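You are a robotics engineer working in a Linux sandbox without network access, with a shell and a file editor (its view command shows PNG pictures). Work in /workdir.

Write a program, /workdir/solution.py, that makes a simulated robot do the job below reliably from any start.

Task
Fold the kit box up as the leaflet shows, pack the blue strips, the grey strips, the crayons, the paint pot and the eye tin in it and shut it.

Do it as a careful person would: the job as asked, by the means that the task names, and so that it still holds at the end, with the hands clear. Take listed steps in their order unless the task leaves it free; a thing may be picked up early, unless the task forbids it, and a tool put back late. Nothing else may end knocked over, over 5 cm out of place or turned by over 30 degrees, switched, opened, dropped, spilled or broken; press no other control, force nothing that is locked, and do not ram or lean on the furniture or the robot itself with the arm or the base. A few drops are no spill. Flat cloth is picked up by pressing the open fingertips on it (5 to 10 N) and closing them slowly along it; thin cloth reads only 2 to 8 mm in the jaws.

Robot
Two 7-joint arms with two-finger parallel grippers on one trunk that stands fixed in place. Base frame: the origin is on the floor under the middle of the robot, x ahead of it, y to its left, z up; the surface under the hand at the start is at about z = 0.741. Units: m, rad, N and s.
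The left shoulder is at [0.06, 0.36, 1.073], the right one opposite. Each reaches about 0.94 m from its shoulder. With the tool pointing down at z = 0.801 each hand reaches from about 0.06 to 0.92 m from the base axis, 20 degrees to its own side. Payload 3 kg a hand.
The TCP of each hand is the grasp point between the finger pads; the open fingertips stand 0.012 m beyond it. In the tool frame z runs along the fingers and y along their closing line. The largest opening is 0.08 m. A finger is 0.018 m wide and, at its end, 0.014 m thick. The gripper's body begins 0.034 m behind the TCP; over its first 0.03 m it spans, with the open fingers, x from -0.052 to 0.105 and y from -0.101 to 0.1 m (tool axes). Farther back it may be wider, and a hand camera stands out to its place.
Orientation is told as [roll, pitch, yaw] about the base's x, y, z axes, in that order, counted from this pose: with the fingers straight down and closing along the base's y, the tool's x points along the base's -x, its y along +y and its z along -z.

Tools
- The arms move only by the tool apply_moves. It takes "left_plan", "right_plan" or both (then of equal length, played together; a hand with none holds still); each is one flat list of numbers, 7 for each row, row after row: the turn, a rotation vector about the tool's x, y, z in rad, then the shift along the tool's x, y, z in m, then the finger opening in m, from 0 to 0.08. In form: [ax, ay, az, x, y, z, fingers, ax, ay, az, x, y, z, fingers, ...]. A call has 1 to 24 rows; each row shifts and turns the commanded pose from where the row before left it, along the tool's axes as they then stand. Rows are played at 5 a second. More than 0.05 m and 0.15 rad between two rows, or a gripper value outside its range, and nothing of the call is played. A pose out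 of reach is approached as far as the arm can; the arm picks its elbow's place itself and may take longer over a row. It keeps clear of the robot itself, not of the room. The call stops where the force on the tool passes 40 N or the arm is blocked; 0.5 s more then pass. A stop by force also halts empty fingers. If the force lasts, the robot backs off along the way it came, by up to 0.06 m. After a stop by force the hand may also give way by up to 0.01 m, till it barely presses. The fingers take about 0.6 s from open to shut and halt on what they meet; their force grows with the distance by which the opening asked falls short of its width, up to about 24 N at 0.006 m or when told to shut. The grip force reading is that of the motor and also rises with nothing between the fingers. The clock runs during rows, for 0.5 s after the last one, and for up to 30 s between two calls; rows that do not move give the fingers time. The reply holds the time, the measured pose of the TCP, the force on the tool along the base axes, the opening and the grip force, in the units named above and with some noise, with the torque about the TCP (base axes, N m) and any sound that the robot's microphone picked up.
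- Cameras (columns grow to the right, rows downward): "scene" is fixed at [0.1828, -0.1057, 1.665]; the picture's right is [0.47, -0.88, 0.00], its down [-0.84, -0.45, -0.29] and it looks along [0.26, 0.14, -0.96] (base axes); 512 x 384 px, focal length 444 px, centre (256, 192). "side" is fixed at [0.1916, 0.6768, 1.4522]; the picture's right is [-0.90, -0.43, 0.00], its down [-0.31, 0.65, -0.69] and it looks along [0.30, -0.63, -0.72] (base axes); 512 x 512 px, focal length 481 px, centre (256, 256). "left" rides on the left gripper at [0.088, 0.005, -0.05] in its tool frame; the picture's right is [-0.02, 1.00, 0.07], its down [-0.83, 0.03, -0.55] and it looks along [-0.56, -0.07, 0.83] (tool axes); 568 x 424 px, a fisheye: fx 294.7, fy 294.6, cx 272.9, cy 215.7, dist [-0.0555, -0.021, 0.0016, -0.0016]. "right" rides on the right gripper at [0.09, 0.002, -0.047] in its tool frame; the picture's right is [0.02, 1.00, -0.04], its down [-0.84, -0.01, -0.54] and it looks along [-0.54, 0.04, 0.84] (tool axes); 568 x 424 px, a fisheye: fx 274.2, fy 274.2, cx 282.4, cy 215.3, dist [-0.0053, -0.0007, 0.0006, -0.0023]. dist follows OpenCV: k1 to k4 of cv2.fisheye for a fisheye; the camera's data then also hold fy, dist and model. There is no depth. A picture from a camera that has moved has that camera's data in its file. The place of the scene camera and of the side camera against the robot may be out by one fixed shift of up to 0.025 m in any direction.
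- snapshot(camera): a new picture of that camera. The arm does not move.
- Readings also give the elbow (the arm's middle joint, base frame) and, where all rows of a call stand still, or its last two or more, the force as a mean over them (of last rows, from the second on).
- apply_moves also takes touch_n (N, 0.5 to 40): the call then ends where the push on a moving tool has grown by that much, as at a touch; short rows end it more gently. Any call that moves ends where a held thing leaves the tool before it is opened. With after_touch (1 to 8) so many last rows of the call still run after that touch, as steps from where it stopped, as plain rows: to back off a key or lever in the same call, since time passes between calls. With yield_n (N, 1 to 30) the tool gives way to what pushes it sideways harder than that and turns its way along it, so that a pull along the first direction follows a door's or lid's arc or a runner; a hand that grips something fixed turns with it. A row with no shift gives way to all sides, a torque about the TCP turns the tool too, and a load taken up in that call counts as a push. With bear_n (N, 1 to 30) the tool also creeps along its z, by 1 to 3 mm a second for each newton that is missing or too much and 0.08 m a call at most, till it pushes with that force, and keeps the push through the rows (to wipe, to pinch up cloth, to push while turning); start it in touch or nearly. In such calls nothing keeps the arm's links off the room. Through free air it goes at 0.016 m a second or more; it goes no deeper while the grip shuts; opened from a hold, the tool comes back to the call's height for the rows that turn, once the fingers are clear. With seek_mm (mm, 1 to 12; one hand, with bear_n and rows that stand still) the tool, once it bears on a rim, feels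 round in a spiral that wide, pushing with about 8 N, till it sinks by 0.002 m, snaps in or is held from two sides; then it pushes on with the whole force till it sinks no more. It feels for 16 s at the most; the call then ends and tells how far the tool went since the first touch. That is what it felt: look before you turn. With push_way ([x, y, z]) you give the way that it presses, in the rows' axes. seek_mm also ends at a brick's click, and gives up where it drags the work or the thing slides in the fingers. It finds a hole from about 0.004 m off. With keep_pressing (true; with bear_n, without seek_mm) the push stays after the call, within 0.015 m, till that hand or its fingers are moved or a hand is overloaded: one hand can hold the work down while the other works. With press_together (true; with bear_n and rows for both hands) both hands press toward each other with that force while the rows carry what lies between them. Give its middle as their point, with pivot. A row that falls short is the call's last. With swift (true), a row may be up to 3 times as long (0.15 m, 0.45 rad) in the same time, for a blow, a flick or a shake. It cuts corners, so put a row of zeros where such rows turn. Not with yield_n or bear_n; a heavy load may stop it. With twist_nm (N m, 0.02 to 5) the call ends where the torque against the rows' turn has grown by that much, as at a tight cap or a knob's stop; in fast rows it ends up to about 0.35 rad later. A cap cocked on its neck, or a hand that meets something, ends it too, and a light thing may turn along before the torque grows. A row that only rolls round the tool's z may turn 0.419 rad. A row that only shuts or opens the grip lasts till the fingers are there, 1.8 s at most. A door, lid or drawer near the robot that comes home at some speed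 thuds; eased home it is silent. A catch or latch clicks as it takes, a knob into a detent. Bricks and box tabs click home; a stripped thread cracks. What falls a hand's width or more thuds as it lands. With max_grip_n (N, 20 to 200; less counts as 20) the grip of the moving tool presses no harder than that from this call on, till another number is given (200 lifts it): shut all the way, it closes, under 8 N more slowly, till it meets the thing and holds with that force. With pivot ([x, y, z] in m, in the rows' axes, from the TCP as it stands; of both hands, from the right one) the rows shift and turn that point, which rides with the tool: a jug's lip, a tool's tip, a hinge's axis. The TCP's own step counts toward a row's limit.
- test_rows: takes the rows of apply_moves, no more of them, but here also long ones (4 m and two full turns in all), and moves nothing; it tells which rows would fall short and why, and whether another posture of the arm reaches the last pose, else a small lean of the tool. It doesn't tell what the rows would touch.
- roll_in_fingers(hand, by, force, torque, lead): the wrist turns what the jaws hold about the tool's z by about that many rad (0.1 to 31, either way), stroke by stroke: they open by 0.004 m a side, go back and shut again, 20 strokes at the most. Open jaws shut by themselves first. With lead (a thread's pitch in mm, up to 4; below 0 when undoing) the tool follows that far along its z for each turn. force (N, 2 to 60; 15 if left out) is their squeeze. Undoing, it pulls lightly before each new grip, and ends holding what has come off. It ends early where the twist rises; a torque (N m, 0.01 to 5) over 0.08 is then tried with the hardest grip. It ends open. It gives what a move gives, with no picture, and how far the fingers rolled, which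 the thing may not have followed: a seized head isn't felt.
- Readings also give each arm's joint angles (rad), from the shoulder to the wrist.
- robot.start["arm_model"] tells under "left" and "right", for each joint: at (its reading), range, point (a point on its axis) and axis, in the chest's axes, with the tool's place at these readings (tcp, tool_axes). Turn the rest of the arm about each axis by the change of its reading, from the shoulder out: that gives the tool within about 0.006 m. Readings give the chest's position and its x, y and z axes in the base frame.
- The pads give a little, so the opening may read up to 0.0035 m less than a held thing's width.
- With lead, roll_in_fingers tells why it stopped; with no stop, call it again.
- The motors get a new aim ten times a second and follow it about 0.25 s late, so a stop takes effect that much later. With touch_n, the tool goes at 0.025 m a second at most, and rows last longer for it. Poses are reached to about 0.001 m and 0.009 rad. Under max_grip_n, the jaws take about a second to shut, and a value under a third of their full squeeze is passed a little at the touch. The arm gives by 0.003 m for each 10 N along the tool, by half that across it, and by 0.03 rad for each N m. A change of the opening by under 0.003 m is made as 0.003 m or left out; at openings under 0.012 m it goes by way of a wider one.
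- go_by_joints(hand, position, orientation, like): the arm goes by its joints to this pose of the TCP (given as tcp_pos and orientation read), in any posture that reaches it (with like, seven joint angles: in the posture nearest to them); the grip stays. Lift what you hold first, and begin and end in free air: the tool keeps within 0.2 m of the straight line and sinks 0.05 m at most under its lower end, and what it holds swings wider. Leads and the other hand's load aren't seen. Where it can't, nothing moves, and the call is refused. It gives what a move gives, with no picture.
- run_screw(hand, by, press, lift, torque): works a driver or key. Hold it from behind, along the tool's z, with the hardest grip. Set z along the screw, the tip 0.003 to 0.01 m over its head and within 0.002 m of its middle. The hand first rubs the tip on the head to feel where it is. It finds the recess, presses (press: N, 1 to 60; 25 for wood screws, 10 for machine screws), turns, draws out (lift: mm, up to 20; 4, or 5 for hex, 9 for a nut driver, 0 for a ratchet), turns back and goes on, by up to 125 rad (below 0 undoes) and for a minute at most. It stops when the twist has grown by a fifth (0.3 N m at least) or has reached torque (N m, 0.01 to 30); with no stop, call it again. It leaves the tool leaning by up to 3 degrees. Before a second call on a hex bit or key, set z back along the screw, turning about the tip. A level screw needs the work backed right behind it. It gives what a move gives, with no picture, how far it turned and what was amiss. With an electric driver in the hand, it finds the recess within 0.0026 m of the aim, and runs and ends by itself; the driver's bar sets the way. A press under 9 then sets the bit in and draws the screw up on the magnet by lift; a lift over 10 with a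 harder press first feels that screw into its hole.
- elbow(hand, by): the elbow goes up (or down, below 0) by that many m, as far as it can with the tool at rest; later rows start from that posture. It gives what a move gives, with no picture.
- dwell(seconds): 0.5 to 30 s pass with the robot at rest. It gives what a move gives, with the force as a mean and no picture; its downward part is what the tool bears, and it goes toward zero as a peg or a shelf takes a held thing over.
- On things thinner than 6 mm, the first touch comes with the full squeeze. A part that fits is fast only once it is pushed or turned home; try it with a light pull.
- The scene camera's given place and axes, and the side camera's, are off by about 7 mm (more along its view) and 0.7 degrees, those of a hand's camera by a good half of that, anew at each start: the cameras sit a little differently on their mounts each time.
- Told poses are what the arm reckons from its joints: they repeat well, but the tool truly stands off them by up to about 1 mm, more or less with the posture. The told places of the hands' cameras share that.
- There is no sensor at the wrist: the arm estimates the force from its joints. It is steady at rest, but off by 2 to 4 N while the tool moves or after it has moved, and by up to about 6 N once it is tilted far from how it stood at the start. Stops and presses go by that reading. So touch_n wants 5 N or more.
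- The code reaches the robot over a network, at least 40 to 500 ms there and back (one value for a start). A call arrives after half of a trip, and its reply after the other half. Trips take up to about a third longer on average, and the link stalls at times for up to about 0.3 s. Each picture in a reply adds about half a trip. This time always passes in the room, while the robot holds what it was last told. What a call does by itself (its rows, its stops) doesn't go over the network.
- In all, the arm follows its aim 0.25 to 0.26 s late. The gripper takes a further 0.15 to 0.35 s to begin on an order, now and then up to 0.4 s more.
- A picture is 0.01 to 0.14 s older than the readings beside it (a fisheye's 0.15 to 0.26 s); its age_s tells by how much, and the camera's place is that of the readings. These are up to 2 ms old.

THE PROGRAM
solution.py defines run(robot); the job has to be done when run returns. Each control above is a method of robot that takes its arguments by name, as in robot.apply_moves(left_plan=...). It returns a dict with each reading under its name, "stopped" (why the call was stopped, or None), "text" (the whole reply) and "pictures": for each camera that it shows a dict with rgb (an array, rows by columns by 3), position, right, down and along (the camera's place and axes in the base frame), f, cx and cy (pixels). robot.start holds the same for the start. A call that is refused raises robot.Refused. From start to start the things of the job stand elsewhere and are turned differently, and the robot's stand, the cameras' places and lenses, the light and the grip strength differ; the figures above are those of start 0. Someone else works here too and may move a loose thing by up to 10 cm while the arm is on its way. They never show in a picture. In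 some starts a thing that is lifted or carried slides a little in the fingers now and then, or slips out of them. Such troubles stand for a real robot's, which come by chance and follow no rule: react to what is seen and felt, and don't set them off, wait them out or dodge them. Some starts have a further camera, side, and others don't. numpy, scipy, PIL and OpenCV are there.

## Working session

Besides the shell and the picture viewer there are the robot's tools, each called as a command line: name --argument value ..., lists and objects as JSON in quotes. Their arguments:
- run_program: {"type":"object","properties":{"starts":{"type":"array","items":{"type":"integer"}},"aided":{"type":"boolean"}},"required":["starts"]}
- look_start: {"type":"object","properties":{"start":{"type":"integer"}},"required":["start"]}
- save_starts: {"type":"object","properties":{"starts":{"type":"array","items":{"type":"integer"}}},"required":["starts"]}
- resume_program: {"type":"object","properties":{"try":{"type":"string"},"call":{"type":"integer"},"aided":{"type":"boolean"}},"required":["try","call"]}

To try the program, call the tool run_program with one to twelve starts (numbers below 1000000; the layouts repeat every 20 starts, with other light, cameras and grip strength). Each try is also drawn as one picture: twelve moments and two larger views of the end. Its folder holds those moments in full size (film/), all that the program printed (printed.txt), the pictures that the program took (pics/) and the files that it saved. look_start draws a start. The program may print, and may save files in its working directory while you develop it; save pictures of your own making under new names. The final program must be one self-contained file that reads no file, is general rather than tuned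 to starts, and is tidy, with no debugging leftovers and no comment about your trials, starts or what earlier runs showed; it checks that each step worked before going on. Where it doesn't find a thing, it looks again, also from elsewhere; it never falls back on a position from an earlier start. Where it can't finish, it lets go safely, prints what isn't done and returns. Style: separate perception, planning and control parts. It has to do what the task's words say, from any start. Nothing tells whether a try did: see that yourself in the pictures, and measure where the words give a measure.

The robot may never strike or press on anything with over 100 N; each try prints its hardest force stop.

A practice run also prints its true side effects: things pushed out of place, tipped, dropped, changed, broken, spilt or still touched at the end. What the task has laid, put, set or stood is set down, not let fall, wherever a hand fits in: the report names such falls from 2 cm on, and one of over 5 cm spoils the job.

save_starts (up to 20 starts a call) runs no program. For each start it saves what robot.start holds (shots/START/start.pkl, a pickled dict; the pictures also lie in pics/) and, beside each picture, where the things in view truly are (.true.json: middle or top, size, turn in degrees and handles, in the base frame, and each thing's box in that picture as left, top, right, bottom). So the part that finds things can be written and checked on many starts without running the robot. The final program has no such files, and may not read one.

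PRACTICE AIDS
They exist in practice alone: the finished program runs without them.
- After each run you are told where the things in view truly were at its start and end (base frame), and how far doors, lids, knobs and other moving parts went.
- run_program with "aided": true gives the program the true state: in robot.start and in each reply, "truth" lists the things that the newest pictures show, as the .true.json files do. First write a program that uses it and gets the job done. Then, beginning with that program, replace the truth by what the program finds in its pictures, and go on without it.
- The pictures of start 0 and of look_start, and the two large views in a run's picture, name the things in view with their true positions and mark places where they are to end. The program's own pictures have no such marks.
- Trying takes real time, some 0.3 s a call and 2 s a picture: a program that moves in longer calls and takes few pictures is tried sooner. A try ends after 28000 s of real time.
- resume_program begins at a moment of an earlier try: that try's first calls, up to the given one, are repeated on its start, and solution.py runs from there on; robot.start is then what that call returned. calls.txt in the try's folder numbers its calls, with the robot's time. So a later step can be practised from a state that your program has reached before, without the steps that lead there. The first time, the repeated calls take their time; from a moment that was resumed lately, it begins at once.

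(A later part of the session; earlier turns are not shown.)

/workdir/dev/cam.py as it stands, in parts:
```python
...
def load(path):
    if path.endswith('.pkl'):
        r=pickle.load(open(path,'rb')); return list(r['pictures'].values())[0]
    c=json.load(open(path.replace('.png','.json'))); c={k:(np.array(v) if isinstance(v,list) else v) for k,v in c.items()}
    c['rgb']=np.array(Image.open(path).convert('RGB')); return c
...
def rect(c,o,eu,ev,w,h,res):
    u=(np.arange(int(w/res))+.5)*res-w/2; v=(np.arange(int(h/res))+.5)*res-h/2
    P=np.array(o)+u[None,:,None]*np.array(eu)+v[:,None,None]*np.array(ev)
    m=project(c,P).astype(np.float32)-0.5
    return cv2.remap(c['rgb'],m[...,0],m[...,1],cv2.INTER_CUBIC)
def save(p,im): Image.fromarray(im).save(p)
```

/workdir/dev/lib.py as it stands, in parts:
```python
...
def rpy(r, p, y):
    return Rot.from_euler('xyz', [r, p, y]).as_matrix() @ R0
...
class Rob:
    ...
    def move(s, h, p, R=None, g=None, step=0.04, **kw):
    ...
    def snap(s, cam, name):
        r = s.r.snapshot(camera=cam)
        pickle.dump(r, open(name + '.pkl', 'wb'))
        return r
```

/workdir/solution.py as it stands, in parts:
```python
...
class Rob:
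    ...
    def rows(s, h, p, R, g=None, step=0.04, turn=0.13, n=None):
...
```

View /workdir/dev/a.png

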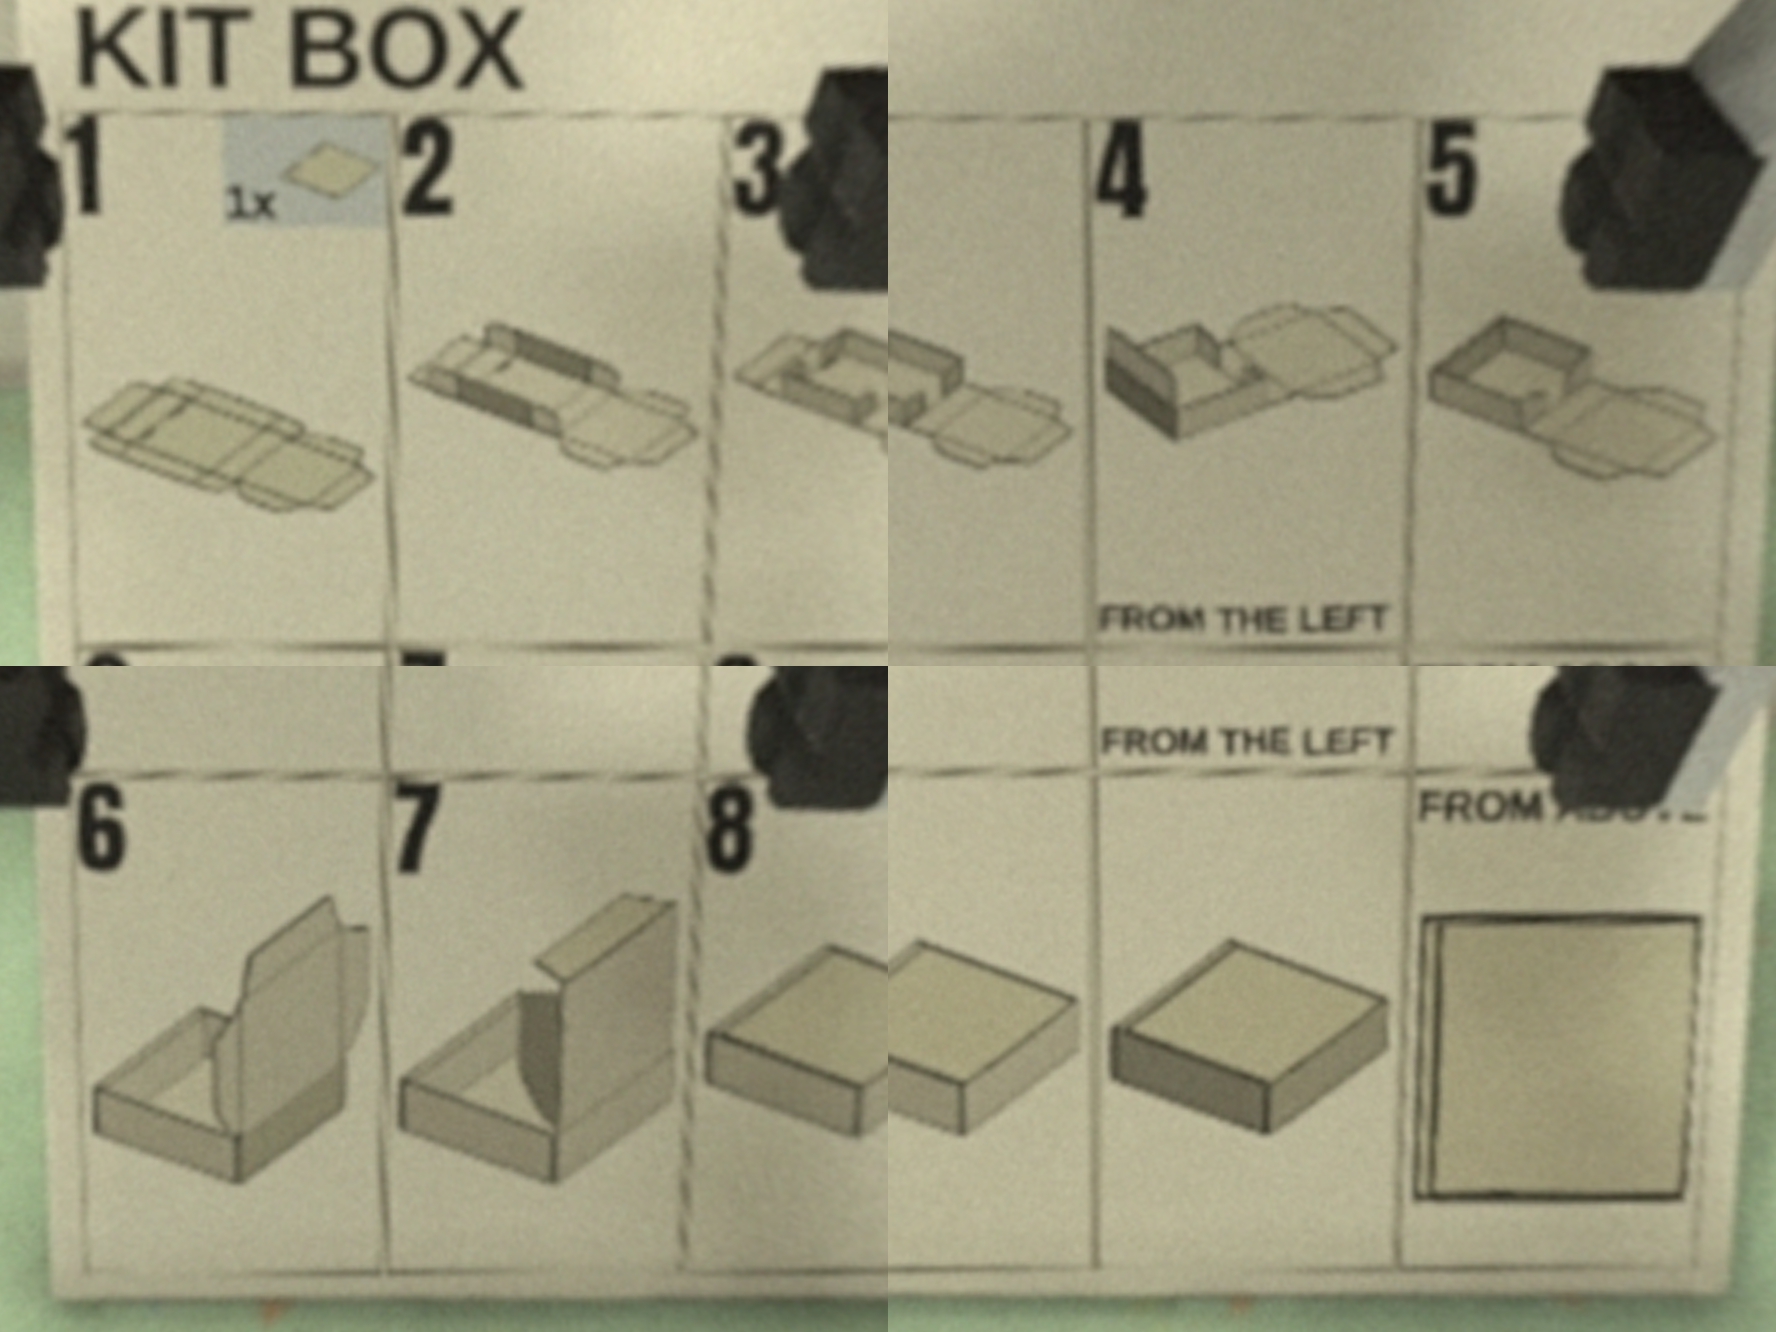

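View /workdir/dev/b.png

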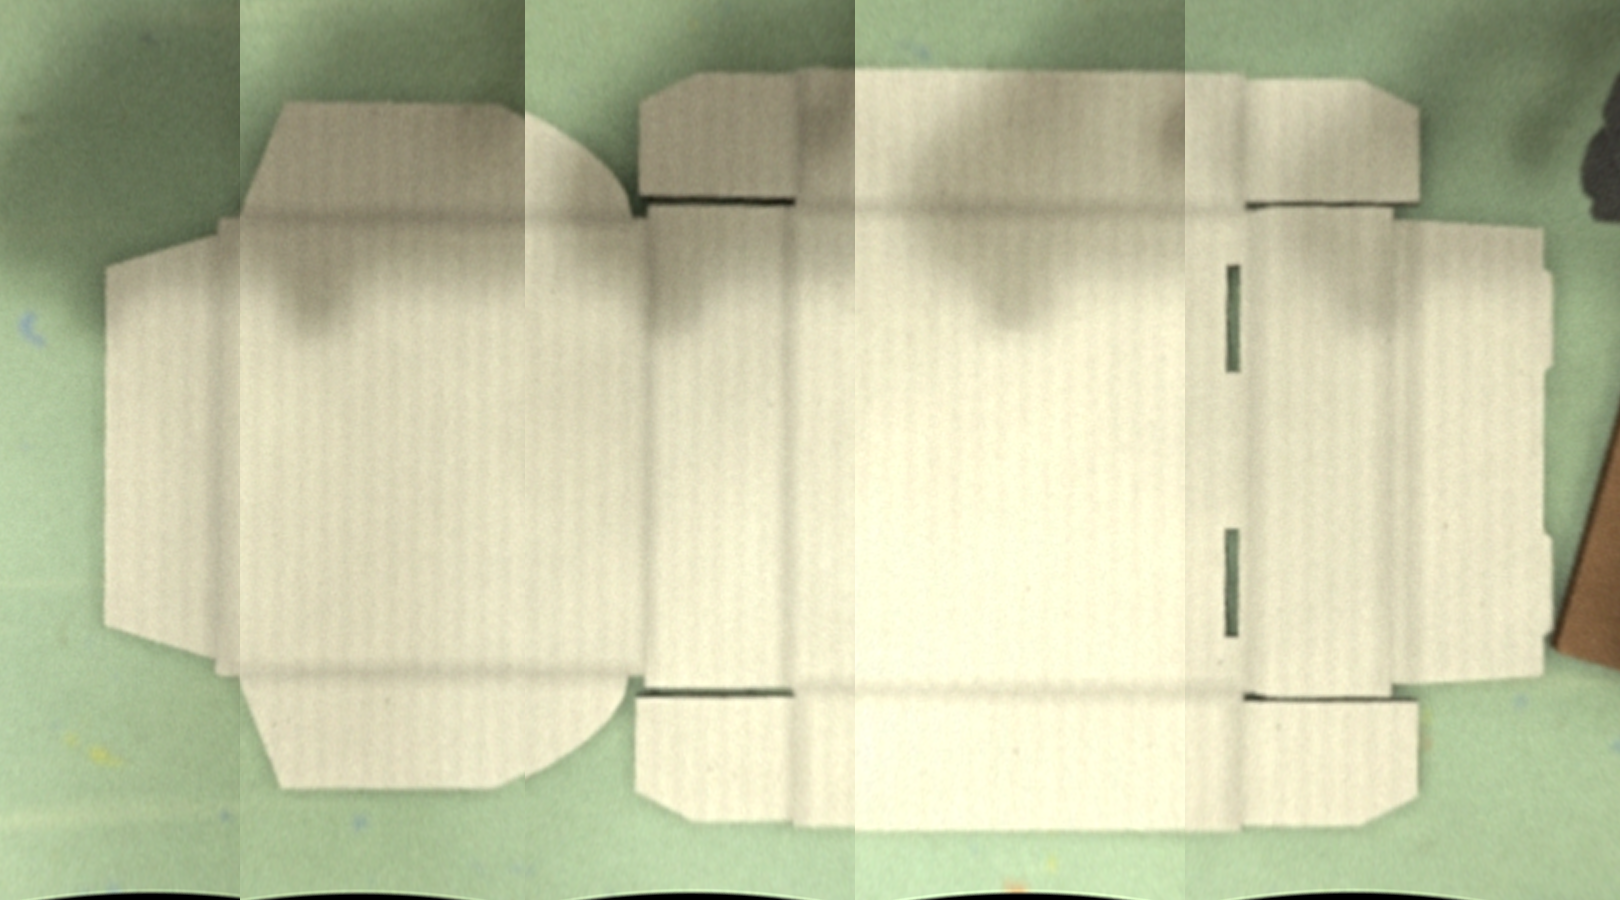

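View /workdir/dev/c.png

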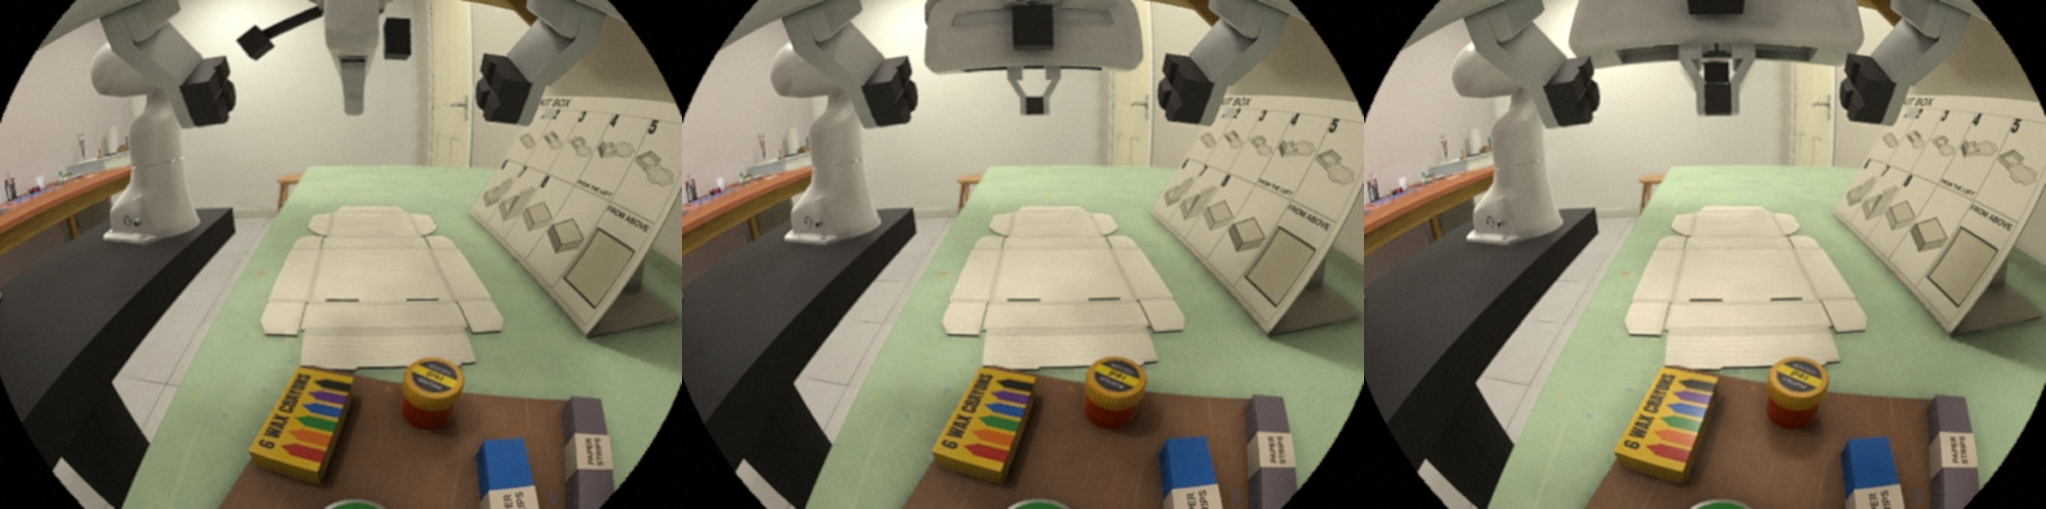

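```bash
cd /workdir && cat > dev/e2.py <<'EOF'
def run(robot):
    b = Rob(robot)
    Rr = rpy(0, -1.0, np.pi / 2)
    b.move('right', [0.45, -0.15, 0.99], Rr)
    b.move('left', [0.48, 0.05, 0.90], rpy(0, 0, 0), g=0.0)
    b.move('right', [0.45, -0.11, 0.99], Rr); b.snap('right', 'f0')
    b.move('right', [0.45, -0.15, 0.99], Rr)
    b.move('left', [0.45, 0.05, 0.92], rpy(0, 0, -np.pi / 2), g=0.0)
    b.move('right', [0.45, -0.02, 0.965], Rr); b.snap('right', 'f1')
    b.move('left', [0.45, 0.05, 0.92], g=0.03);b.move('left', [0.45, 0.05, 0.92], g=0.03); b.snap('right', 'f2')
    b.move('right', [0.45, -0.15, 0.99], Rr)
    b.move('left', [0.45, 0.05, 0.97], rpy(0, 0, 0), g=0.08)
    b.move('right', [0.45, -0.075, 1.015], Rr); b.snap('right', 'f3')
    b.snap('side','f4')
EOF
cat dev/lib.py dev/e2.py > solution.py
```

```text
(no output)
```

run_program --starts '[0]' --aided true

```text
start 0: the program ran to its end; ended at 21 s after 16 calls; force stops 0; side effects: none; picture: runs/003_start0/film.png
truly, at the start (base frame, m): kit box middle [0.48, 0.16, 0.742], turned 0.0 degrees; blue strips middle [0.534, -0.163, 0.757], turned 83.0 degrees; kit box inside top [0.48, 0.162, 0.744], turned 0.0 degrees; grey strips middle [0.601, -0.14, 0.757], turned 68.0 degrees; crayons middle [0.418, -0.084, 0.757], turned 76.0 degrees; paint pot middle [0.501, -0.069, 0.766], turned 143.0 degrees; eye tin middle [0.451, -0.168, 0.759], turned 137.0 degrees; packing board middle [0.502, -0.129, 0.745], turned -106.0 degrees; kit box front wall middle [0.48, 0.06, 0.742], turned to -0.0 degrees (shut 90.0, open 0.0); kit box wall top middle [0.479, 0.033, 0.742], turned to -0.0 degrees (shut 90.0, open 0.0); kit box right side middle [0.585, 0.16,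 0.742], turned to 0.0 degrees (shut 90.0, open 0.0); kit box right front ear middle [0.585, 0.057, 0.742], turned to -0.0 degrees (shut 90.0, open 0.0); kit box inner wall middle [0.479, 0.007, 0.742], turned to 0.0 degrees (shut 90.0, open 0.0); kit box left side middle [0.375, 0.161, 0.742], turned to 0.0 degrees (shut 90.0, open 0.0); kit box back wall middle [0.481, 0.261, 0.742], turned to -0.0 degrees (shut 90.0, open 0.0); kit box left front ear middle [0.375, 0.058, 0.742], turned to -0.0 degrees (shut 90.0, open 0.0)
truly, at the end (base frame, m): kit box middle [0.48, 0.16, 0.742], turned 0.0 degrees; blue strips middle [0.534, -0.163, 0.757], turned 83.0 degrees; kit box inside top [0.48, 0.162, 0.744], turned 0.0 degrees; grey strips middle [0.601, -0.14, 0.757], turned 68.0 degrees; crayons middle [0.418, -0.084, 0.757], turned 76.0 degrees; paint pot middle [0.501, -0.069, 0.766], turned 143.0 degrees; eye tin middle [0.451, -0.168, 0.759], turned 137.0 degrees; kit box front wall middle [0.48, 0.06, 0.742], turned to -0.0 degrees (shut 90.0, open 0.0); kit box wall top middle [0.479, 0.033, 0.742], turned to -0.0 degrees (shut 90.0, open 0.0); kit box inner wall middle [0.479, 0.007, 0.742], turned to 0.0 degrees (shut 90.0, open 0.0); kit box left front ear middle [0.375, 0.058, 0.742], turned to -0.0 degrees (shut 90.0, open 0.0); kit box left side middle [0.375, 0.161, 0.742], turned to 0.0 degrees (shut 90.0, open 0.0); kit box right front ear middle [0.585, 0.057, 0.742], turned to -0.0 degrees (shut 90.0, open 0.0); packing board middle [0.502, -0.129, 0.745], turned -106.0 degrees; kit box right side middle [0.585, 0.16, 0.742], turned to 0.0 degrees (shut 90.0, open 0.0); kit box back wall middle [0.481, 0.261, 0.742], turned to -0.0 degrees (shut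 90.0, open 0.0)
truly, parts that move: kit box front wall turns from 90 (shut) to 0 (open) degrees: -0 at the start, -0 to -0 on the way, -0 at the end; kit box wall top turns from 90 (shut) to 0 (open) degrees: -0 at the start, -0 to -0 on the way, -0 at the end; kit box right side turns from 90 (shut) to 0 (open) degrees: 0 at the start, 0 to 0 on the way, 0 at the end; kit box right front ear turns from 90 (shut) to 0 (open) degrees: -0 at the start, -0 to -0 on the way, -0 at the end; kit box inner wall turns from 90 (shut) to 0 (open) degrees: 0 at the start, 0 to 0 on the way, 0 at the end; kit box left side turns from 90 (shut) to 0 (open) degrees: 0 at the start, 0 to 0 on the way, 0 at the end; kit box back wall turns from 90 (shut) to 0 (open) degrees: -0 at the start, -0 to -0 on the way, -0 at the end; kit box left front ear turns from 90 (shut) to 0 (open) degrees: -0 at the start, -0 to -0 on the way, -0 at the end
right to [ 0.45 -0.15  0.99] err [-0.0003  0.0002  0.0009] [ 0.002 -0.006  0.002] None
left to [0.48 0.05 0.9 ] err [-0.0001  0.0002 -0.0001] [-0.003 -0.     0.002] None
right to [ 0.45 -0.11  0.99] err [0.0002 0.     0.0003] [ 0.    -0.001 -0.001] None
right to [ 0.45 -0.15  0.99] err [-0.0005 -0.0002  0.0003] [ 0.002 -0.002 -0.001] None
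left to [0.45 0.05 0.92] err [ 0.0004  0.0004 -0.0005] [-0.004  0.002  0.001] None
right to [ 0.45  -0.02   0.965] err [-0.0004  0.0005  0.0002] [-0.002  0.    -0.002] None
left to [0.45 0.05 0.92] err [ 0.0004  0.0003 -0.0006] [-0.004  0.002  0.001] None
left to [0.45 0.05 0.92] err [ 0.0004  0.0003 -0.0006] [-0.004  0.002  0.001] None
right to [ 0.45 -0.15  0.99] err [-0.0007 -0.0001 -0.0002] [ 0.002 -0.002 -0.003] None
left to [0.45 0.05 0.97] err [ 0.0002  0.0003 -0.0009] [-0.002 -0.003 -0.   ] None
right to [ 0.45  -0.075  1.015] err [ 0.0003 -0.0002 -0.0004] [-0.001  0.    -0.002] None
```

```bash
cd /workdir/dev && python3 -c "
from cam import *
R='../runs/003_start0/'
def g(n,tcp,dz,w,h,res,st):
    im=rect(load(R+n+'.pkl'),np.array(tcp)+[0,0,dz],[1,0,0],[0,0,-1],w,h,res).copy()
    H,W=im.shape[:2]
    for i in range(-30,31):
        for j in range(-30,31):
            u=int(W/2+i*st/res); v=int(H/2+(dz-j*st)/res)
            cv2.circle(im,(u,v),3 if i==j==0 else 1,(255,0,0),-1)
    return cv2.resize(im,(600,600))
save('a.png',np.hstack([g('f0',[.48,.05,.9],0.07,.24,.24,.0004,.02),g('f1',[.45,.05,.92],0.02,.09,.09,.00015,.01),g('f2',[.45,.05,.92],0.05,.24,.24,.0004,.02)]))
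"
```

```text
(no output)
```

View /workdir/dev/a.png

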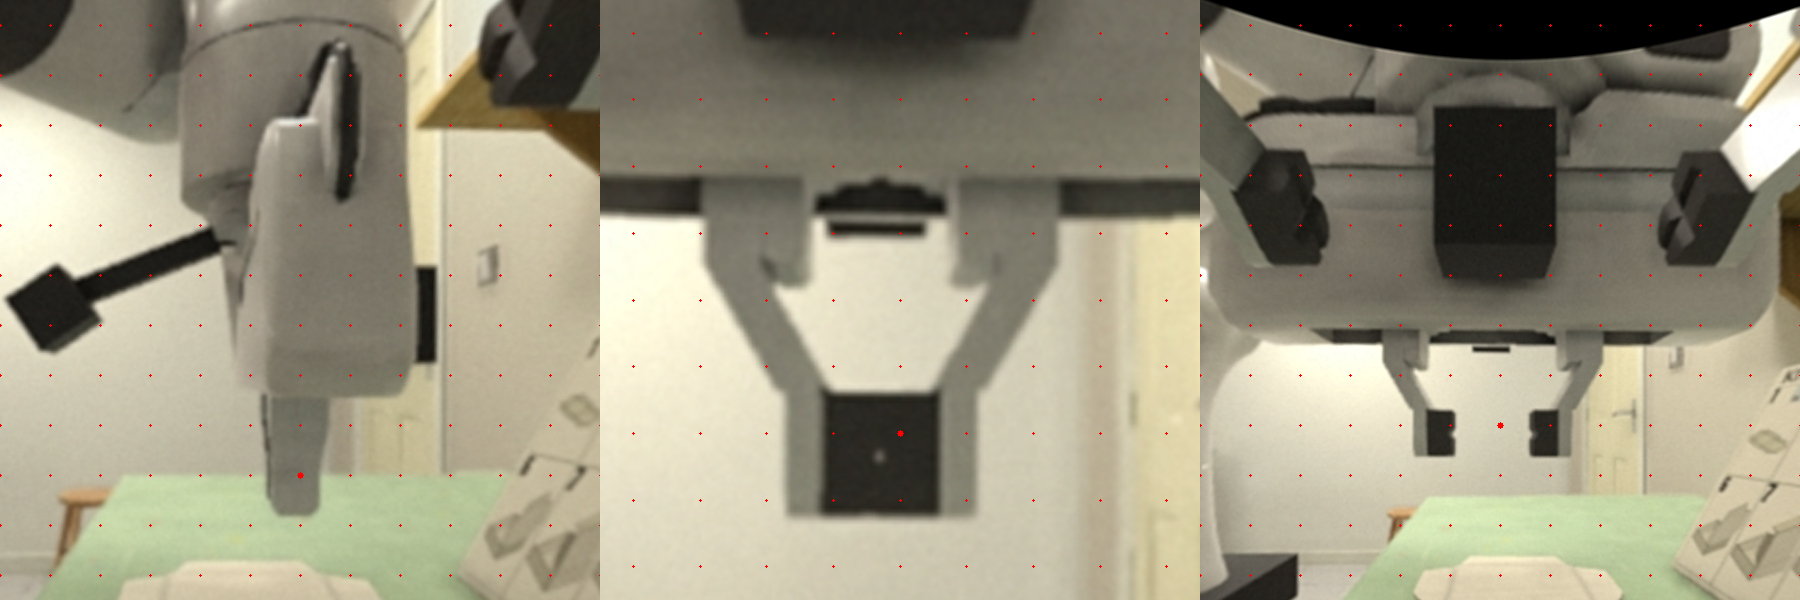

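```bash
cd /workdir
cat > dev/lib.py <<'EOF'
import numpy as np, cv2, pickle, os, time
from scipy.spatial.transform import Rotation as Rot, Slerp
np.set_printoptions(suppress=True, linewidth=200)
D = np.pi / 180
R0 = np.diag([-1.0, 1.0, -1.0])
def rpy(r, p, y):
    return Rot.from_euler('xyz', [r, p, y]).as_matrix() @ R0
def rot(ax, deg):
    return Rot.from_euler(ax, deg, degrees=True).as_matrix()
LOG = open('log.txt', 'w', buffering=1)
def log(*a): print(*a, file=LOG)
H = ('left', 'right')
class Rob:
    """Poses are in mm in the box frame and name a point of the tool (default: between the fingertips)."""
    def __init__(s, robot, o, yaw):
        s.r = robot; s.last = robot.start; s.n = 0
        s.o = np.array(o, float); s.B = rot('z', yaw)
        s.cmd = {h: s.pose(h) for h in H}
        s.grip = {h: float(np.clip(s.last[h + '_grip_width'], 0, 0.08)) for h in H}
        for h in H:
            if s.grip[h] < 0.0035: s.grip[h] = 0.0
    def pose(s, h):
        return np.array(s.last[h + '_tcp_pos'], float), rpy(*s.last[h + '_orientation'])
    def world(s, p, R, pt=(0, 0, 12)):
        Rw = s.B @ R
        return s.o + s.B @ np.array(p, float) / 1000 - Rw @ np.array(pt, float) / 1000, Rw
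    def at(s, h, pt=(0, 0, 12), cmd=False):
        p, R = s.cmd[h] if cmd else s.pose(h)
        return s.B.T @ (p + R @ np.array(pt, float) / 1000 - s.o) * 1000, s.B.T @ R
    def angles(s):
        return {''.join(w[0] for w in t['name'].split()[2:]): t['now'] for t in s.last.get('truth', []) if 'now' in t}
    def show(s, hs, tag=''):
        out = [f'#{s.n} {tag}']
        for h in hs:
            p, R = s.at(h); c, C = s.at(h, cmd=True)
            e = np.linalg.norm(Rot.from_matrix(R @ C.T).as_rotvec()) / D
            out.append(f"{h[0]} {p.round(1)} F{(s.B.T @ np.array(s.last[h + '_force'])).round(1)} g{s.last[h + '_grip_width'] * 1000:.1f}" + (f' ERR{(p - c).round(1)} {e:.1f}' if np.linalg.norm(p - c) > 1.5 or e > 1 else ''))
        a = {k: v for k, v in s.angles().items() if abs(v) > 0.5}
        out.append(' '.join(f'{k}={v:.0f}' for k, v in sorted(a.items())))
        for t in s.last.get('truth', []):
            if t['name'] == 'kit box': out.append(f"box{(s.B.T @ (np.array(t['centre']) - s.o) * 1000).round(0)} y{t['yaw']:.0f} t{t['tilt']}")
        if s.last['stopped']: out.append('STOP ' + str(s.last['stopped'])[:90])
        for k in s.last:
            if 'sound' in k or 'hear' in k or 'note' in k: out.append(f'{k}: {s.last[k]}')
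        log(' | '.join(out))
    def path(s, ways, step=30, turn=7, tag='', **kw):
        """ways: {hand: [(p, R[, g[, pt]]), ...]} of equal length."""
        hs = list(ways); rows = {h: [] for h in hs}; cur = {h: s.cmd[h] for h in hs}; g = dict(s.grip)
        for i in range(len(ways[hs[0]])):
            tg = {}; n = 1
            for h in hs:
                w = ways[h][i]
                tg[h] = s.world(w[0], w[1], *w[3:])
                if len(w) > 2 and w[2] is not None: g[h] = w[2] / 1000
                rv = Rot.from_matrix(cur[h][1].T @ tg[h][1]).as_rotvec()
                n = max(n, int(np.ceil(np.linalg.norm(tg[h][0] - cur[h][0]) * 1000 / step - 1e-6)), int(np.ceil(np.linalg.norm(rv) / D / turn - 1e-6)))
            for h in hs:
                p0, Rc = cur[h]; rv = Rot.from_matrix(Rc.T @ tg[h][1]).as_rotvec() / n
                for k in range(n):
                    rows[h].append(list(rv) + list(Rc.T @ (tg[h][0] - p0) / n) + [g[h]])
                    Rc = Rc @ Rot.from_rotvec(rv).as_matrix()
                cur[h] = tg[h]
        for i in range(0, len(rows[hs[0]]), 24):
            s.last = s.r.apply_moves(**{h + '_plan': [float(x) for r in rows[h][i:i + 24] for x in r] for h in hs}, **kw); s.n += 1
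            if s.last['stopped']: break
        for h in hs:
            s.grip[h] = g[h]
            s.cmd[h] = s.pose(h) if s.last['stopped'] or 'bear_n' in kw or 'yield_n' in kw else cur[h]
        s.show(hs, tag)
        return s.last
    def go(s, h, p, R=None, g=None, pt=(0, 0, 12), **kw):
        R = s.at(h, cmd=True)[1] if R is None else R
        return s.path({h: [(p, R, g, pt)]}, **kw)
    def by(s, h, d, g=None, n=1, **kw):
        p, R = s.at(h, cmd=True)
        return s.path({h: [(p + d, R, g)] * n}, **kw)
    def snap(s, cam, name=None):
        r = s.r.snapshot(camera=cam); s.n += 1
        if 'truth' in r: s.last = dict(s.last, truth=r['truth'], stopped=None)
        if name: pickle.dump(r, open(name + '.pkl', 'wb'))
        s.show([], 'snap ' + cam + ' ' + str(name))
        return r
    def dwell(s, t, hs=()):
        s.last = s.r.dwell(seconds=t); s.n += 1; s.show(hs, 'dwell')
def ori(yaw, lean=0, toward=0):
    """Fingers down with that yaw, then the hand's body leant toward a compass direction (deg)."""
    return rot('z', toward) @ rot('y', lean) @ rot('z', yaw - toward) @ R0
EOF
cat > dev/e3.py <<'EOF'
def run(robot):
    b = Rob(robot, [0.4803, 0.1604, 0.7407], -0.4)
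    b.path({'left': [([-150, 20, 100], ori(0), 0)], 'right': [([0, -150, 100], ori(90), 80)]})
    b.path({'left': [([-150, 20, 12], ori(0), 0)], 'right': [([0, -150, 12], ori(90), 80)]})
    b.snap('side'); b.snap('left')
    r = b.by('right', [0, 0, -15], step=1.5, touch_n=6); log(r['text'])
    r = b.by('right', [0, 0, 0], n=8, bear_n=22, keep_pressing=True); log(r['text'])
    b.by('left', [0, 0, -18], step=1.5, touch_n=6)
    b.dwell(0.5, H)
    b.by('left', [0, 0, 0.6])
    b.by('left', [20, 0, 0], step=1, touch_n=6)
    b.dwell(0.5, H)
    p, R = b.at('left')
    def arc(a): return (p + [47 * (1 - np.cos(a * D)) + 0.7, 0, min(47 * np.sin(a * D), 25)], R)
    for a in (5, 10, 20, 30):
        b.path({'left': [arc(x) for x in np.arange(a - (5 if a <= 10 else 10), a + .1, 2.5)]}, tag=f'arc{a}')
    b.snap('left', 'a30')
    for a in (45, 60, 75, 90):
        b.path({'left': [arc(x) for x in np.arange(a - 10, a + .1, 5)]}, tag=f'arc{a}')
    b.snap('left', 'a90')
    for k in range(4): b.by('left', [-10, 0, 0], step=4)
    b.snap('left', 'rel'); b.dwell(5); b.snap('left'); b.snap('side', 's')
EOF
cat dev/lib.py dev/e3.py > solution.py
```

```text
(no output)
```

run_program --starts '[0]' --aided true

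```text
start 0: the program ran to its end; ended at 42 s after 29 calls; force stops 1, the hardest at 46 N; side effects: kit box inner is still touched; picture: runs/004_start0/film.png
truly, at the start (base frame, m): kit box middle [0.48, 0.16, 0.742], turned 0.0 degrees; blue strips middle [0.534, -0.163, 0.757], turned 83.0 degrees; kit box inside top [0.48, 0.162, 0.744], turned 0.0 degrees; grey strips middle [0.601, -0.14, 0.757], turned 68.0 degrees; crayons middle [0.418, -0.084, 0.757], turned 76.0 degrees; paint pot middle [0.501, -0.069, 0.766], turned 143.0 degrees; eye tin middle [0.451, -0.168, 0.759], turned 137.0 degrees; packing board middle [0.502, -0.129, 0.745], turned -106.0 degrees; kit box front wall middle [0.48, 0.06, 0.742], turned to -0.0 degrees (shut 90.0, open 0.0); kit box wall top middle [0.479, 0.033, 0.742], turned to -0.0 degrees (shut 90.0, open 0.0); kit box right side middle [0.585, 0.16, 0.742], turned to 0.0 degrees (shut 90.0, open 0.0); kit box right front ear middle [0.585, 0.057, 0.742], turned to -0.0 degrees (shut 90.0, open 0.0); kit box inner wall middle [0.479, 0.007, 0.742], turned to 0.0 degrees (shut 90.0, open 0.0); kit box left side middle [0.375, 0.161, 0.742], turned to 0.0 degrees (shut 90.0, open 0.0); kit box back wall middle [0.481, 0.261, 0.742], turned to -0.0 degrees (shut 90.0, open 0.0); kit box left front ear middle [0.375, 0.058, 0.742], turned to -0.0 degrees (shut 90.0, open 0.0)
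truly, at the end (base frame, m): kit box middle [0.488, 0.16, 0.742], turned -1.0 degrees; kit box inside top [0.488, 0.162, 0.744], turned -1.0 degrees; grey strips middle [0.601, -0.14, 0.757], turned 68.0 degrees; crayons middle [0.418, -0.084, 0.757], turned 76.0 degrees; paint pot middle [0.501, -0.069, 0.766], turned 143.0 degrees; eye tin middle [0.451, -0.168, 0.759], turned 137.0 degrees; kit box inner wall middle [0.485, 0.006, 0.742], turned to 0.0 degrees (shut 90.0, open 0.0); kit box wall top middle [0.485, 0.033, 0.742], turned to -0.0 degrees (shut 90.0, open 0.0); kit box left side middle [0.383, 0.162, 0.742], turned to -0.0 degrees (shut 90.0, open 0.0); kit box front wall middle [0.486, 0.06, 0.742], turned to -0.0 degrees (shut 90.0, open 0.0); kit box left back ear middle [0.385, 0.262, 0.742], turned to 0.0 degrees (shut 90.0, open 0.0); kit box left front ear middle [0.381, 0.06, 0.742], turned to 0.0 degrees (shut 90.0, open 0.0); kit box right front ear middle [0.591, 0.055, 0.742], turned to 0.0 degrees (shut 90.0, open 0.0); packing board middle [0.502, -0.129, 0.745], turned -106.0 degrees; kit box back wall middle [0.49, 0.26, 0.742], turned to 0.0 degrees (shut 90.0, open 0.0); kit box right side middle [0.593, 0.158, 0.742], turned to -0.0 degrees (shut 90.0, open 0.0)
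truly, parts that move: kit box front wall turns from 90 (shut) to 0 (open) degrees: -0 at the start, -0 to -0 on the way, -0 at the end; kit box wall top turns from 90 (shut) to 0 (open) degrees: -0 at the start, -0.1 to -0 on the way, -0 at the end; kit box right side turns from 90 (shut) to 0 (open) degrees: 0 at the start, 0 to 0 on the way, -0 at the end; kit box right front ear turns from 90 (shut) to 0 (open) degrees: -0 at the start, -0 to -0 on the way, 0 at the end; kit box inner wall turns from 90 (shut) to 0 (open) degrees: 0 at the start, 0 to 0.1 on the way, 0 at the end; kit box left side turns from 90 (shut) to 0 (open) degrees: 0 at the start, 0 to 0 on the way, -0 at the end; kit box back wall turns from 90 (shut) to 0 (open) degrees: -0 at the start, -0 to -0 on the way, 0 at the end; kit box left front ear turns from 90 (shut) to 0 (open) degrees: -0 at the start, -0 to -0 on the way, 0 at the end
```

```bash
cd /workdir; cat $(ls -d runs/* | tail -1)/log.txt | grep -v -E "joint|elbow|chest"
```

```text
#1  | l [-149.4   19.5  100.7] F[ 1.1 -0.5  0.4] g0.0 | r [  -0.4 -150.3   99.2] F[-1.5 -1.4  1. ] g80.0 |  | box[-0. -0.  1.] y0 t0
#2  | l [-150.1   20.8   12.1] F[1.1 0.5 0.3] g0.0 | r [   0.5 -149.2   11.9] F[-1.   1.6  0.1] g80.0 |  | box[-0. -0.  1.] y0 t0
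#3 snap side None |  | box[-0. -0.  1.] y0 t0
#4 snap left None |  | box[-0. -0.  1.] y0 t0
#5  | r [  -0.5 -150.1    4.1] F[-1.2  0.8  2.7] g80.0 |  | box[-0. -0.  1.] y0 t0 | STOP stopped in row 8 (right hand): the force on the tool changed by as much as was asked; the 
t: 7.2
left_tcp_pos: [0.3302, 0.1821, 0.7649]
left_orientation: [-0.002, -0.002, -0.007]
left_force: [2.5, 0.7, 0.3]
left_ft_torque: [-0.24, 0.14, 0.1]
left_grip_width: 0.0
left_finger_force: 18.8
right_tcp_pos: [0.4787, 0.0104, 0.7568]
right_orientation: [-0.002, 0.004, 1.564]
right_force: [-1.2, 0.8, 2.7]
right_ft_torque: [0.03, 0.02, 0.01]
right_grip_width: 0.08
right_finger_force: 0.0
stopped in row 8 (right hand): the force on the tool changed by as much as was asked; the commanded pose now lies on the row's line, as far along as the tool got
#6  | r [   0.3 -149.2    3.4] F[-5.6 -2.  22.7] g80.0 |  | box[1. 1. 1.] y0 t0
t: 9.4
left_tcp_pos: [0.33, 0.182, 0.7651]
left_orientation: [-0.002, -0.002, -0.007]
left_force: [2.6, 0.8, 0.4]
left_mean force: [2.49, 0.79, 0.37]
left_ft_torque: [-0.25, 0.15, 0.1]
left_grip_width: 0.0
left_finger_force: 19.0
right_tcp_pos: [0.4795, 0.0112, 0.7561]
right_orientation: [-0.002, 0.0, 1.566]
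right_force: [-5.6, -2.0, 22.7]
right_mean force: [-5.29, -1.81, 20.33]
right_still pressing with: 22
right_ft_torque: [0.03, 0.13, 0.1]
right_grip_width: 0.08
right_finger_force: 0.0
#7  | l [-150.4   20.1    0.9] F[ 1.3 -0.8 -0.2] g2.3 |  | box[1. 1. 1.] y0 t0 | STOP stopped in row 11 (left hand): the force on the tool passed its limit at 46 N (the reading
#8 dwell | l [-150.3   20.     0.7] F[ 0.9 -0.8 -0.5] g0.0 | r [   0.2 -149.2    3.6] F[-2.   1.1  3.1] g80.0 |  | box[1. 1. 1.] y0 t0
#9  | l [-150.2   19.9    0.8] F[ 0.9 -0.8 -0.6] g0.0 |  | box[1. 1. 1.] y0 t0
#10  | l [-130.2   19.9    1.2] F[-0.6 -0.2 -0.9] g0.0 |  | box[ 7. -0.  1.] y-1 t0
#11 dwell | l [-130.2   19.9    1.2] F[-0.3 -0.3 -1.4] g0.0 | r [   0.2 -149.2    3.6] F[-1.8  1.2  3. ] g80.0 |  | box[ 7. -0.  1.] y-1 t0
#12 arc5 | l [-129.5   20.2    4.8] F[1.1 1.9 0.2] g0.0 |  | box[ 8. -0.  1.] y-1 t0
#13 arc10 | l [-128.9   20.5    9.1] F[ 2.   0.7 -1.9] g0.0 |  | box[ 8. -0.  1.] y-1 t0
#14 arc20 | l [-126.5   19.7   16.6] F[ 0.8 -0.1 -0.2] g0.0 |  | box[ 8. -0.  1.] y-1 t0
#15 arc30 | l [-123.3   20.3   23.8] F[ 0.8  0.7 -0.7] g0.0 |  | box[ 8. -0.  1.] y-1 t0
#16 snap left a30 |  | box[ 8. -0.  1.] y-1 t0
#17 arc45 | l [-115.9   20.    25.6] F[2.7 1.1 1.2] g0.0 |  | box[ 8. -0.  1.] y-1 t0
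#18 arc60 | l [-105.9   19.8   25.6] F[ 0.4  0.3 -0.2] g0.0 |  | box[ 8. -0.  1.] y-1 t0
#19 arc75 | l [-94.1  20.   25.7] F[0.9 0.  0.4] g0.0 |  | box[ 8. -0.  1.] y-1 t0
#20 arc90 | l [-82.1  19.4  25.6] F[ 1.4  0.  -0.2] g0.0 |  | box[ 8. -0.  1.] y-1 t0
#21 snap left a90 |  | box[ 8. -0.  1.] y-1 t0
#22  | l [-91.9  20.3  25.6] F[ 0.9 -0.6 -0.3] g0.0 |  | box[ 8. -0.  1.] y-1 t0
#23  | l [-102.4   20.1   25.6] F[0.4 0.6 0.1] g0.0 |  | box[ 8. -0.  1.] y-1 t0
#24  | l [-111.9   19.8   25.6] F[1.  0.1 1.1] g0.0 |  | box[ 8. -0.  1.] y-1 t0
#25  | l [-121.5   19.7   25.8] F[2.3 1.2 0.4] g0.0 |  | box[ 8. -0.  1.] y-1 t0
#26 snap left rel |  | box[ 8. -0.  1.] y-1 t0
#27 dwell |  | box[ 8. -0.  1.] y-1 t0
#28 snap left None |  | box[ 8. -0.  1.] y-1 t0
#29 snap side s |  | box[ 8. -0.  1.] y-1 t0
```

```bash
cd /workdir && sed -i "s/str(s.last\['stopped'\])\[:90\]/str(s.last['stopped']).replace('the force on the tool changed by as much as was asked','touch').split('; the commanded pose now lies on the row')[0]/" dev/lib.py && cat > dev/e3.py <<'EOF'
def run(robot):
    b = Rob(robot, [0.4803, 0.1604, 0.7407], -0.4)
    b.path({'left': [([-150, 20, 100], ori(0), 0)], 'right': [([0, -150, 100], ori(90), 80)]})
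    b.path({'left': [([-150, 20, 8], ori(0), 0)], 'right': [([0, -150, 10], ori(90), 80)]})
    b.snap('left')
    b.by('left', [0, 0, -11], step=0.5, touch_n=5)
    b.dwell(0.5, H)
    b.by('left', [0, 0, 0.6])
    r = b.by('right', [0, 0, -11], step=1, touch_n=6)
    r = b.by('right', [0, 0, 0], n=8, bear_n=22, keep_pressing=True)
    b.by('left', [20, 0, 0], step=1, touch_n=6)
    b.dwell(0.5, H)
    p, R = b.at('left')
    def arc(a): return (p + [47 * (1 - np.cos(a * D)) + 0.7, 0, min(47 * np.sin(a * D), 25)], R)
    for a in (5, 10, 20, 30):
        b.path({'left': [arc(x) for x in np.arange(a - (5 if a <= 10 else 10), a + .1, 2.5)]}, tag=f'arc{a}')
    b.snap('left', 'a30')
    for a in (45, 60, 75, 90):
        b.path({'left': [arc(x) for x in np.arange(a - 10, a + .1, 5)]}, tag=f'arc{a}')
    b.snap('left', 'a90')
    for k in range(4): b.by('left', [-10, 0, 0], step=4)
    b.snap('left', 'rel'); b.dwell(5, H); b.snap('side', 's')
EOF
cat dev/lib.py dev/e3.py > solution.py
cat > lastlog <<'EOF'
#!/bin/bash
d=$(ls -d /workdir/runs/* | tail -1); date; echo $d; cat $d/log.txt | grep -v -E "joint|elbow|chest" | sed -E 's/\[ +/[/g; s/ +\]/]/g; s/ +/ /g; s/\. /.0 /g; s/-0\.0 /0 /g; s/\.0 / /g; s/\| \|/|/g'
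EOF
chmod +x lastlog
```

```text
(no output)
```

run_program --starts '[0]' --aided true

```text
start 0: the program ran to its end; ended at 43 s after 27 calls; force stops 0; side effects: kit box inner is still touched; picture: runs/005_start0/film.png
truly, at the start (base frame, m): kit box middle [0.48, 0.16, 0.742], turned 0.0 degrees; blue strips middle [0.534, -0.163, 0.757], turned 83.0 degrees; kit box inside top [0.48, 0.162, 0.744], turned 0.0 degrees; grey strips middle [0.601, -0.14, 0.757], turned 68.0 degrees; crayons middle [0.418, -0.084, 0.757], turned 76.0 degrees; paint pot middle [0.501, -0.069, 0.766], turned 143.0 degrees; eye tin middle [0.451, -0.168, 0.759], turned 137.0 degrees; packing board middle [0.502, -0.129, 0.745], turned -106.0 degrees; kit box front wall middle [0.48, 0.06, 0.742], turned to -0.0 degrees (shut 90.0, open 0.0); kit box wall top middle [0.479, 0.033, 0.742], turned to -0.0 degrees (shut 90.0, open 0.0); kit box right side middle [0.585, 0.16, 0.742], turned to 0.0 degrees (shut 90.0, open 0.0); kit box right front ear middle [0.585, 0.057, 0.742], turned to -0.0 degrees (shut 90.0, open 0.0); kit box inner wall middle [0.479, 0.007, 0.742], turned to 0.0 degrees (shut 90.0, open 0.0); kit box left side middle [0.375, 0.161, 0.742], turned to 0.0 degrees (shut 90.0, open 0.0); kit box back wall middle [0.481, 0.261, 0.742], turned to -0.0 degrees (shut 90.0, open 0.0); kit box left front ear middle [0.375, 0.058, 0.742], turned to -0.0 degrees (shut 90.0, open 0.0)
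truly, at the end (base frame, m): kit box middle [0.481, 0.161, 0.742], turned 0.0 degrees; blue strips middle [0.534, -0.163, 0.757], turned 83.0 degrees; kit box inside top [0.481, 0.163, 0.744], turned 0.0 degrees; grey strips middle [0.601, -0.14, 0.757], turned 68.0 degrees; crayons middle [0.418, -0.084, 0.757], turned 76.0 degrees; paint pot middle [0.501, -0.069, 0.766], turned 143.0 degrees; eye tin middle [0.451, -0.168, 0.759], turned 137.0 degrees; kit box inner wall middle [0.48, 0.007, 0.742], turned to 0.1 degrees (shut 90.0, open 0.0); kit box wall top middle [0.48, 0.034, 0.742], turned to -0.1 degrees (shut 90.0, open 0.0); kit box left side middle [0.376, 0.162, 0.742], turned to -0.0 degrees (shut 90.0, open 0.0); kit box front wall middle [0.48, 0.061, 0.742], turned to -0.0 degrees (shut 90.0, open 0.0); kit box left back ear middle [0.376, 0.261, 0.742], turned to 0.0 degrees (shut 90.0, open 0.0); kit box left front ear middle [0.375, 0.059, 0.742], turned to -0.0 degrees (shut 90.0, open 0.0); kit box right front ear middle [0.585, 0.058, 0.742], turned to -0.0 degrees (shut 90.0, open 0.0); packing board middle [0.502, -0.129, 0.745], turned -106.0 degrees; kit box back wall middle [0.481, 0.261, 0.742], turned to -0.0 degrees (shut 90.0, open 0.0)
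truly, parts that move: kit box front wall turns from 90 (shut) to 0 (open) degrees: -0 at the start, -0 to -0 on the way, -0 at the end; kit box wall top turns from 90 (shut) to 0 (open) degrees: -0 at the start, -0.1 to -0 on the way, -0.1 at the end; kit box right side turns from 90 (shut) to 0 (open) degrees: 0 at the start, 0 to 0 on the way, 0 at the end; kit box right front ear turns from 90 (shut) to 0 (open) degrees: -0 at the start, -0 to -0 on the way, -0 at the end; kit box inner wall turns from 90 (shut) to 0 (open) degrees: 0 at the start, 0 to 0.1 on the way, 0.1 at the end; kit box left side turns from 90 (shut) to 0 (open) degrees: 0 at the start, 0 to 0 on the way, -0 at the end; kit box back wall turns from 90 (shut) to 0 (open) degrees: -0 at the start, -0 to -0 on the way, -0 at the end; kit box left front ear turns from 90 (shut) to 0 (open) degrees: -0 at the start, -0 to -0 on the way, -0 at the end
```

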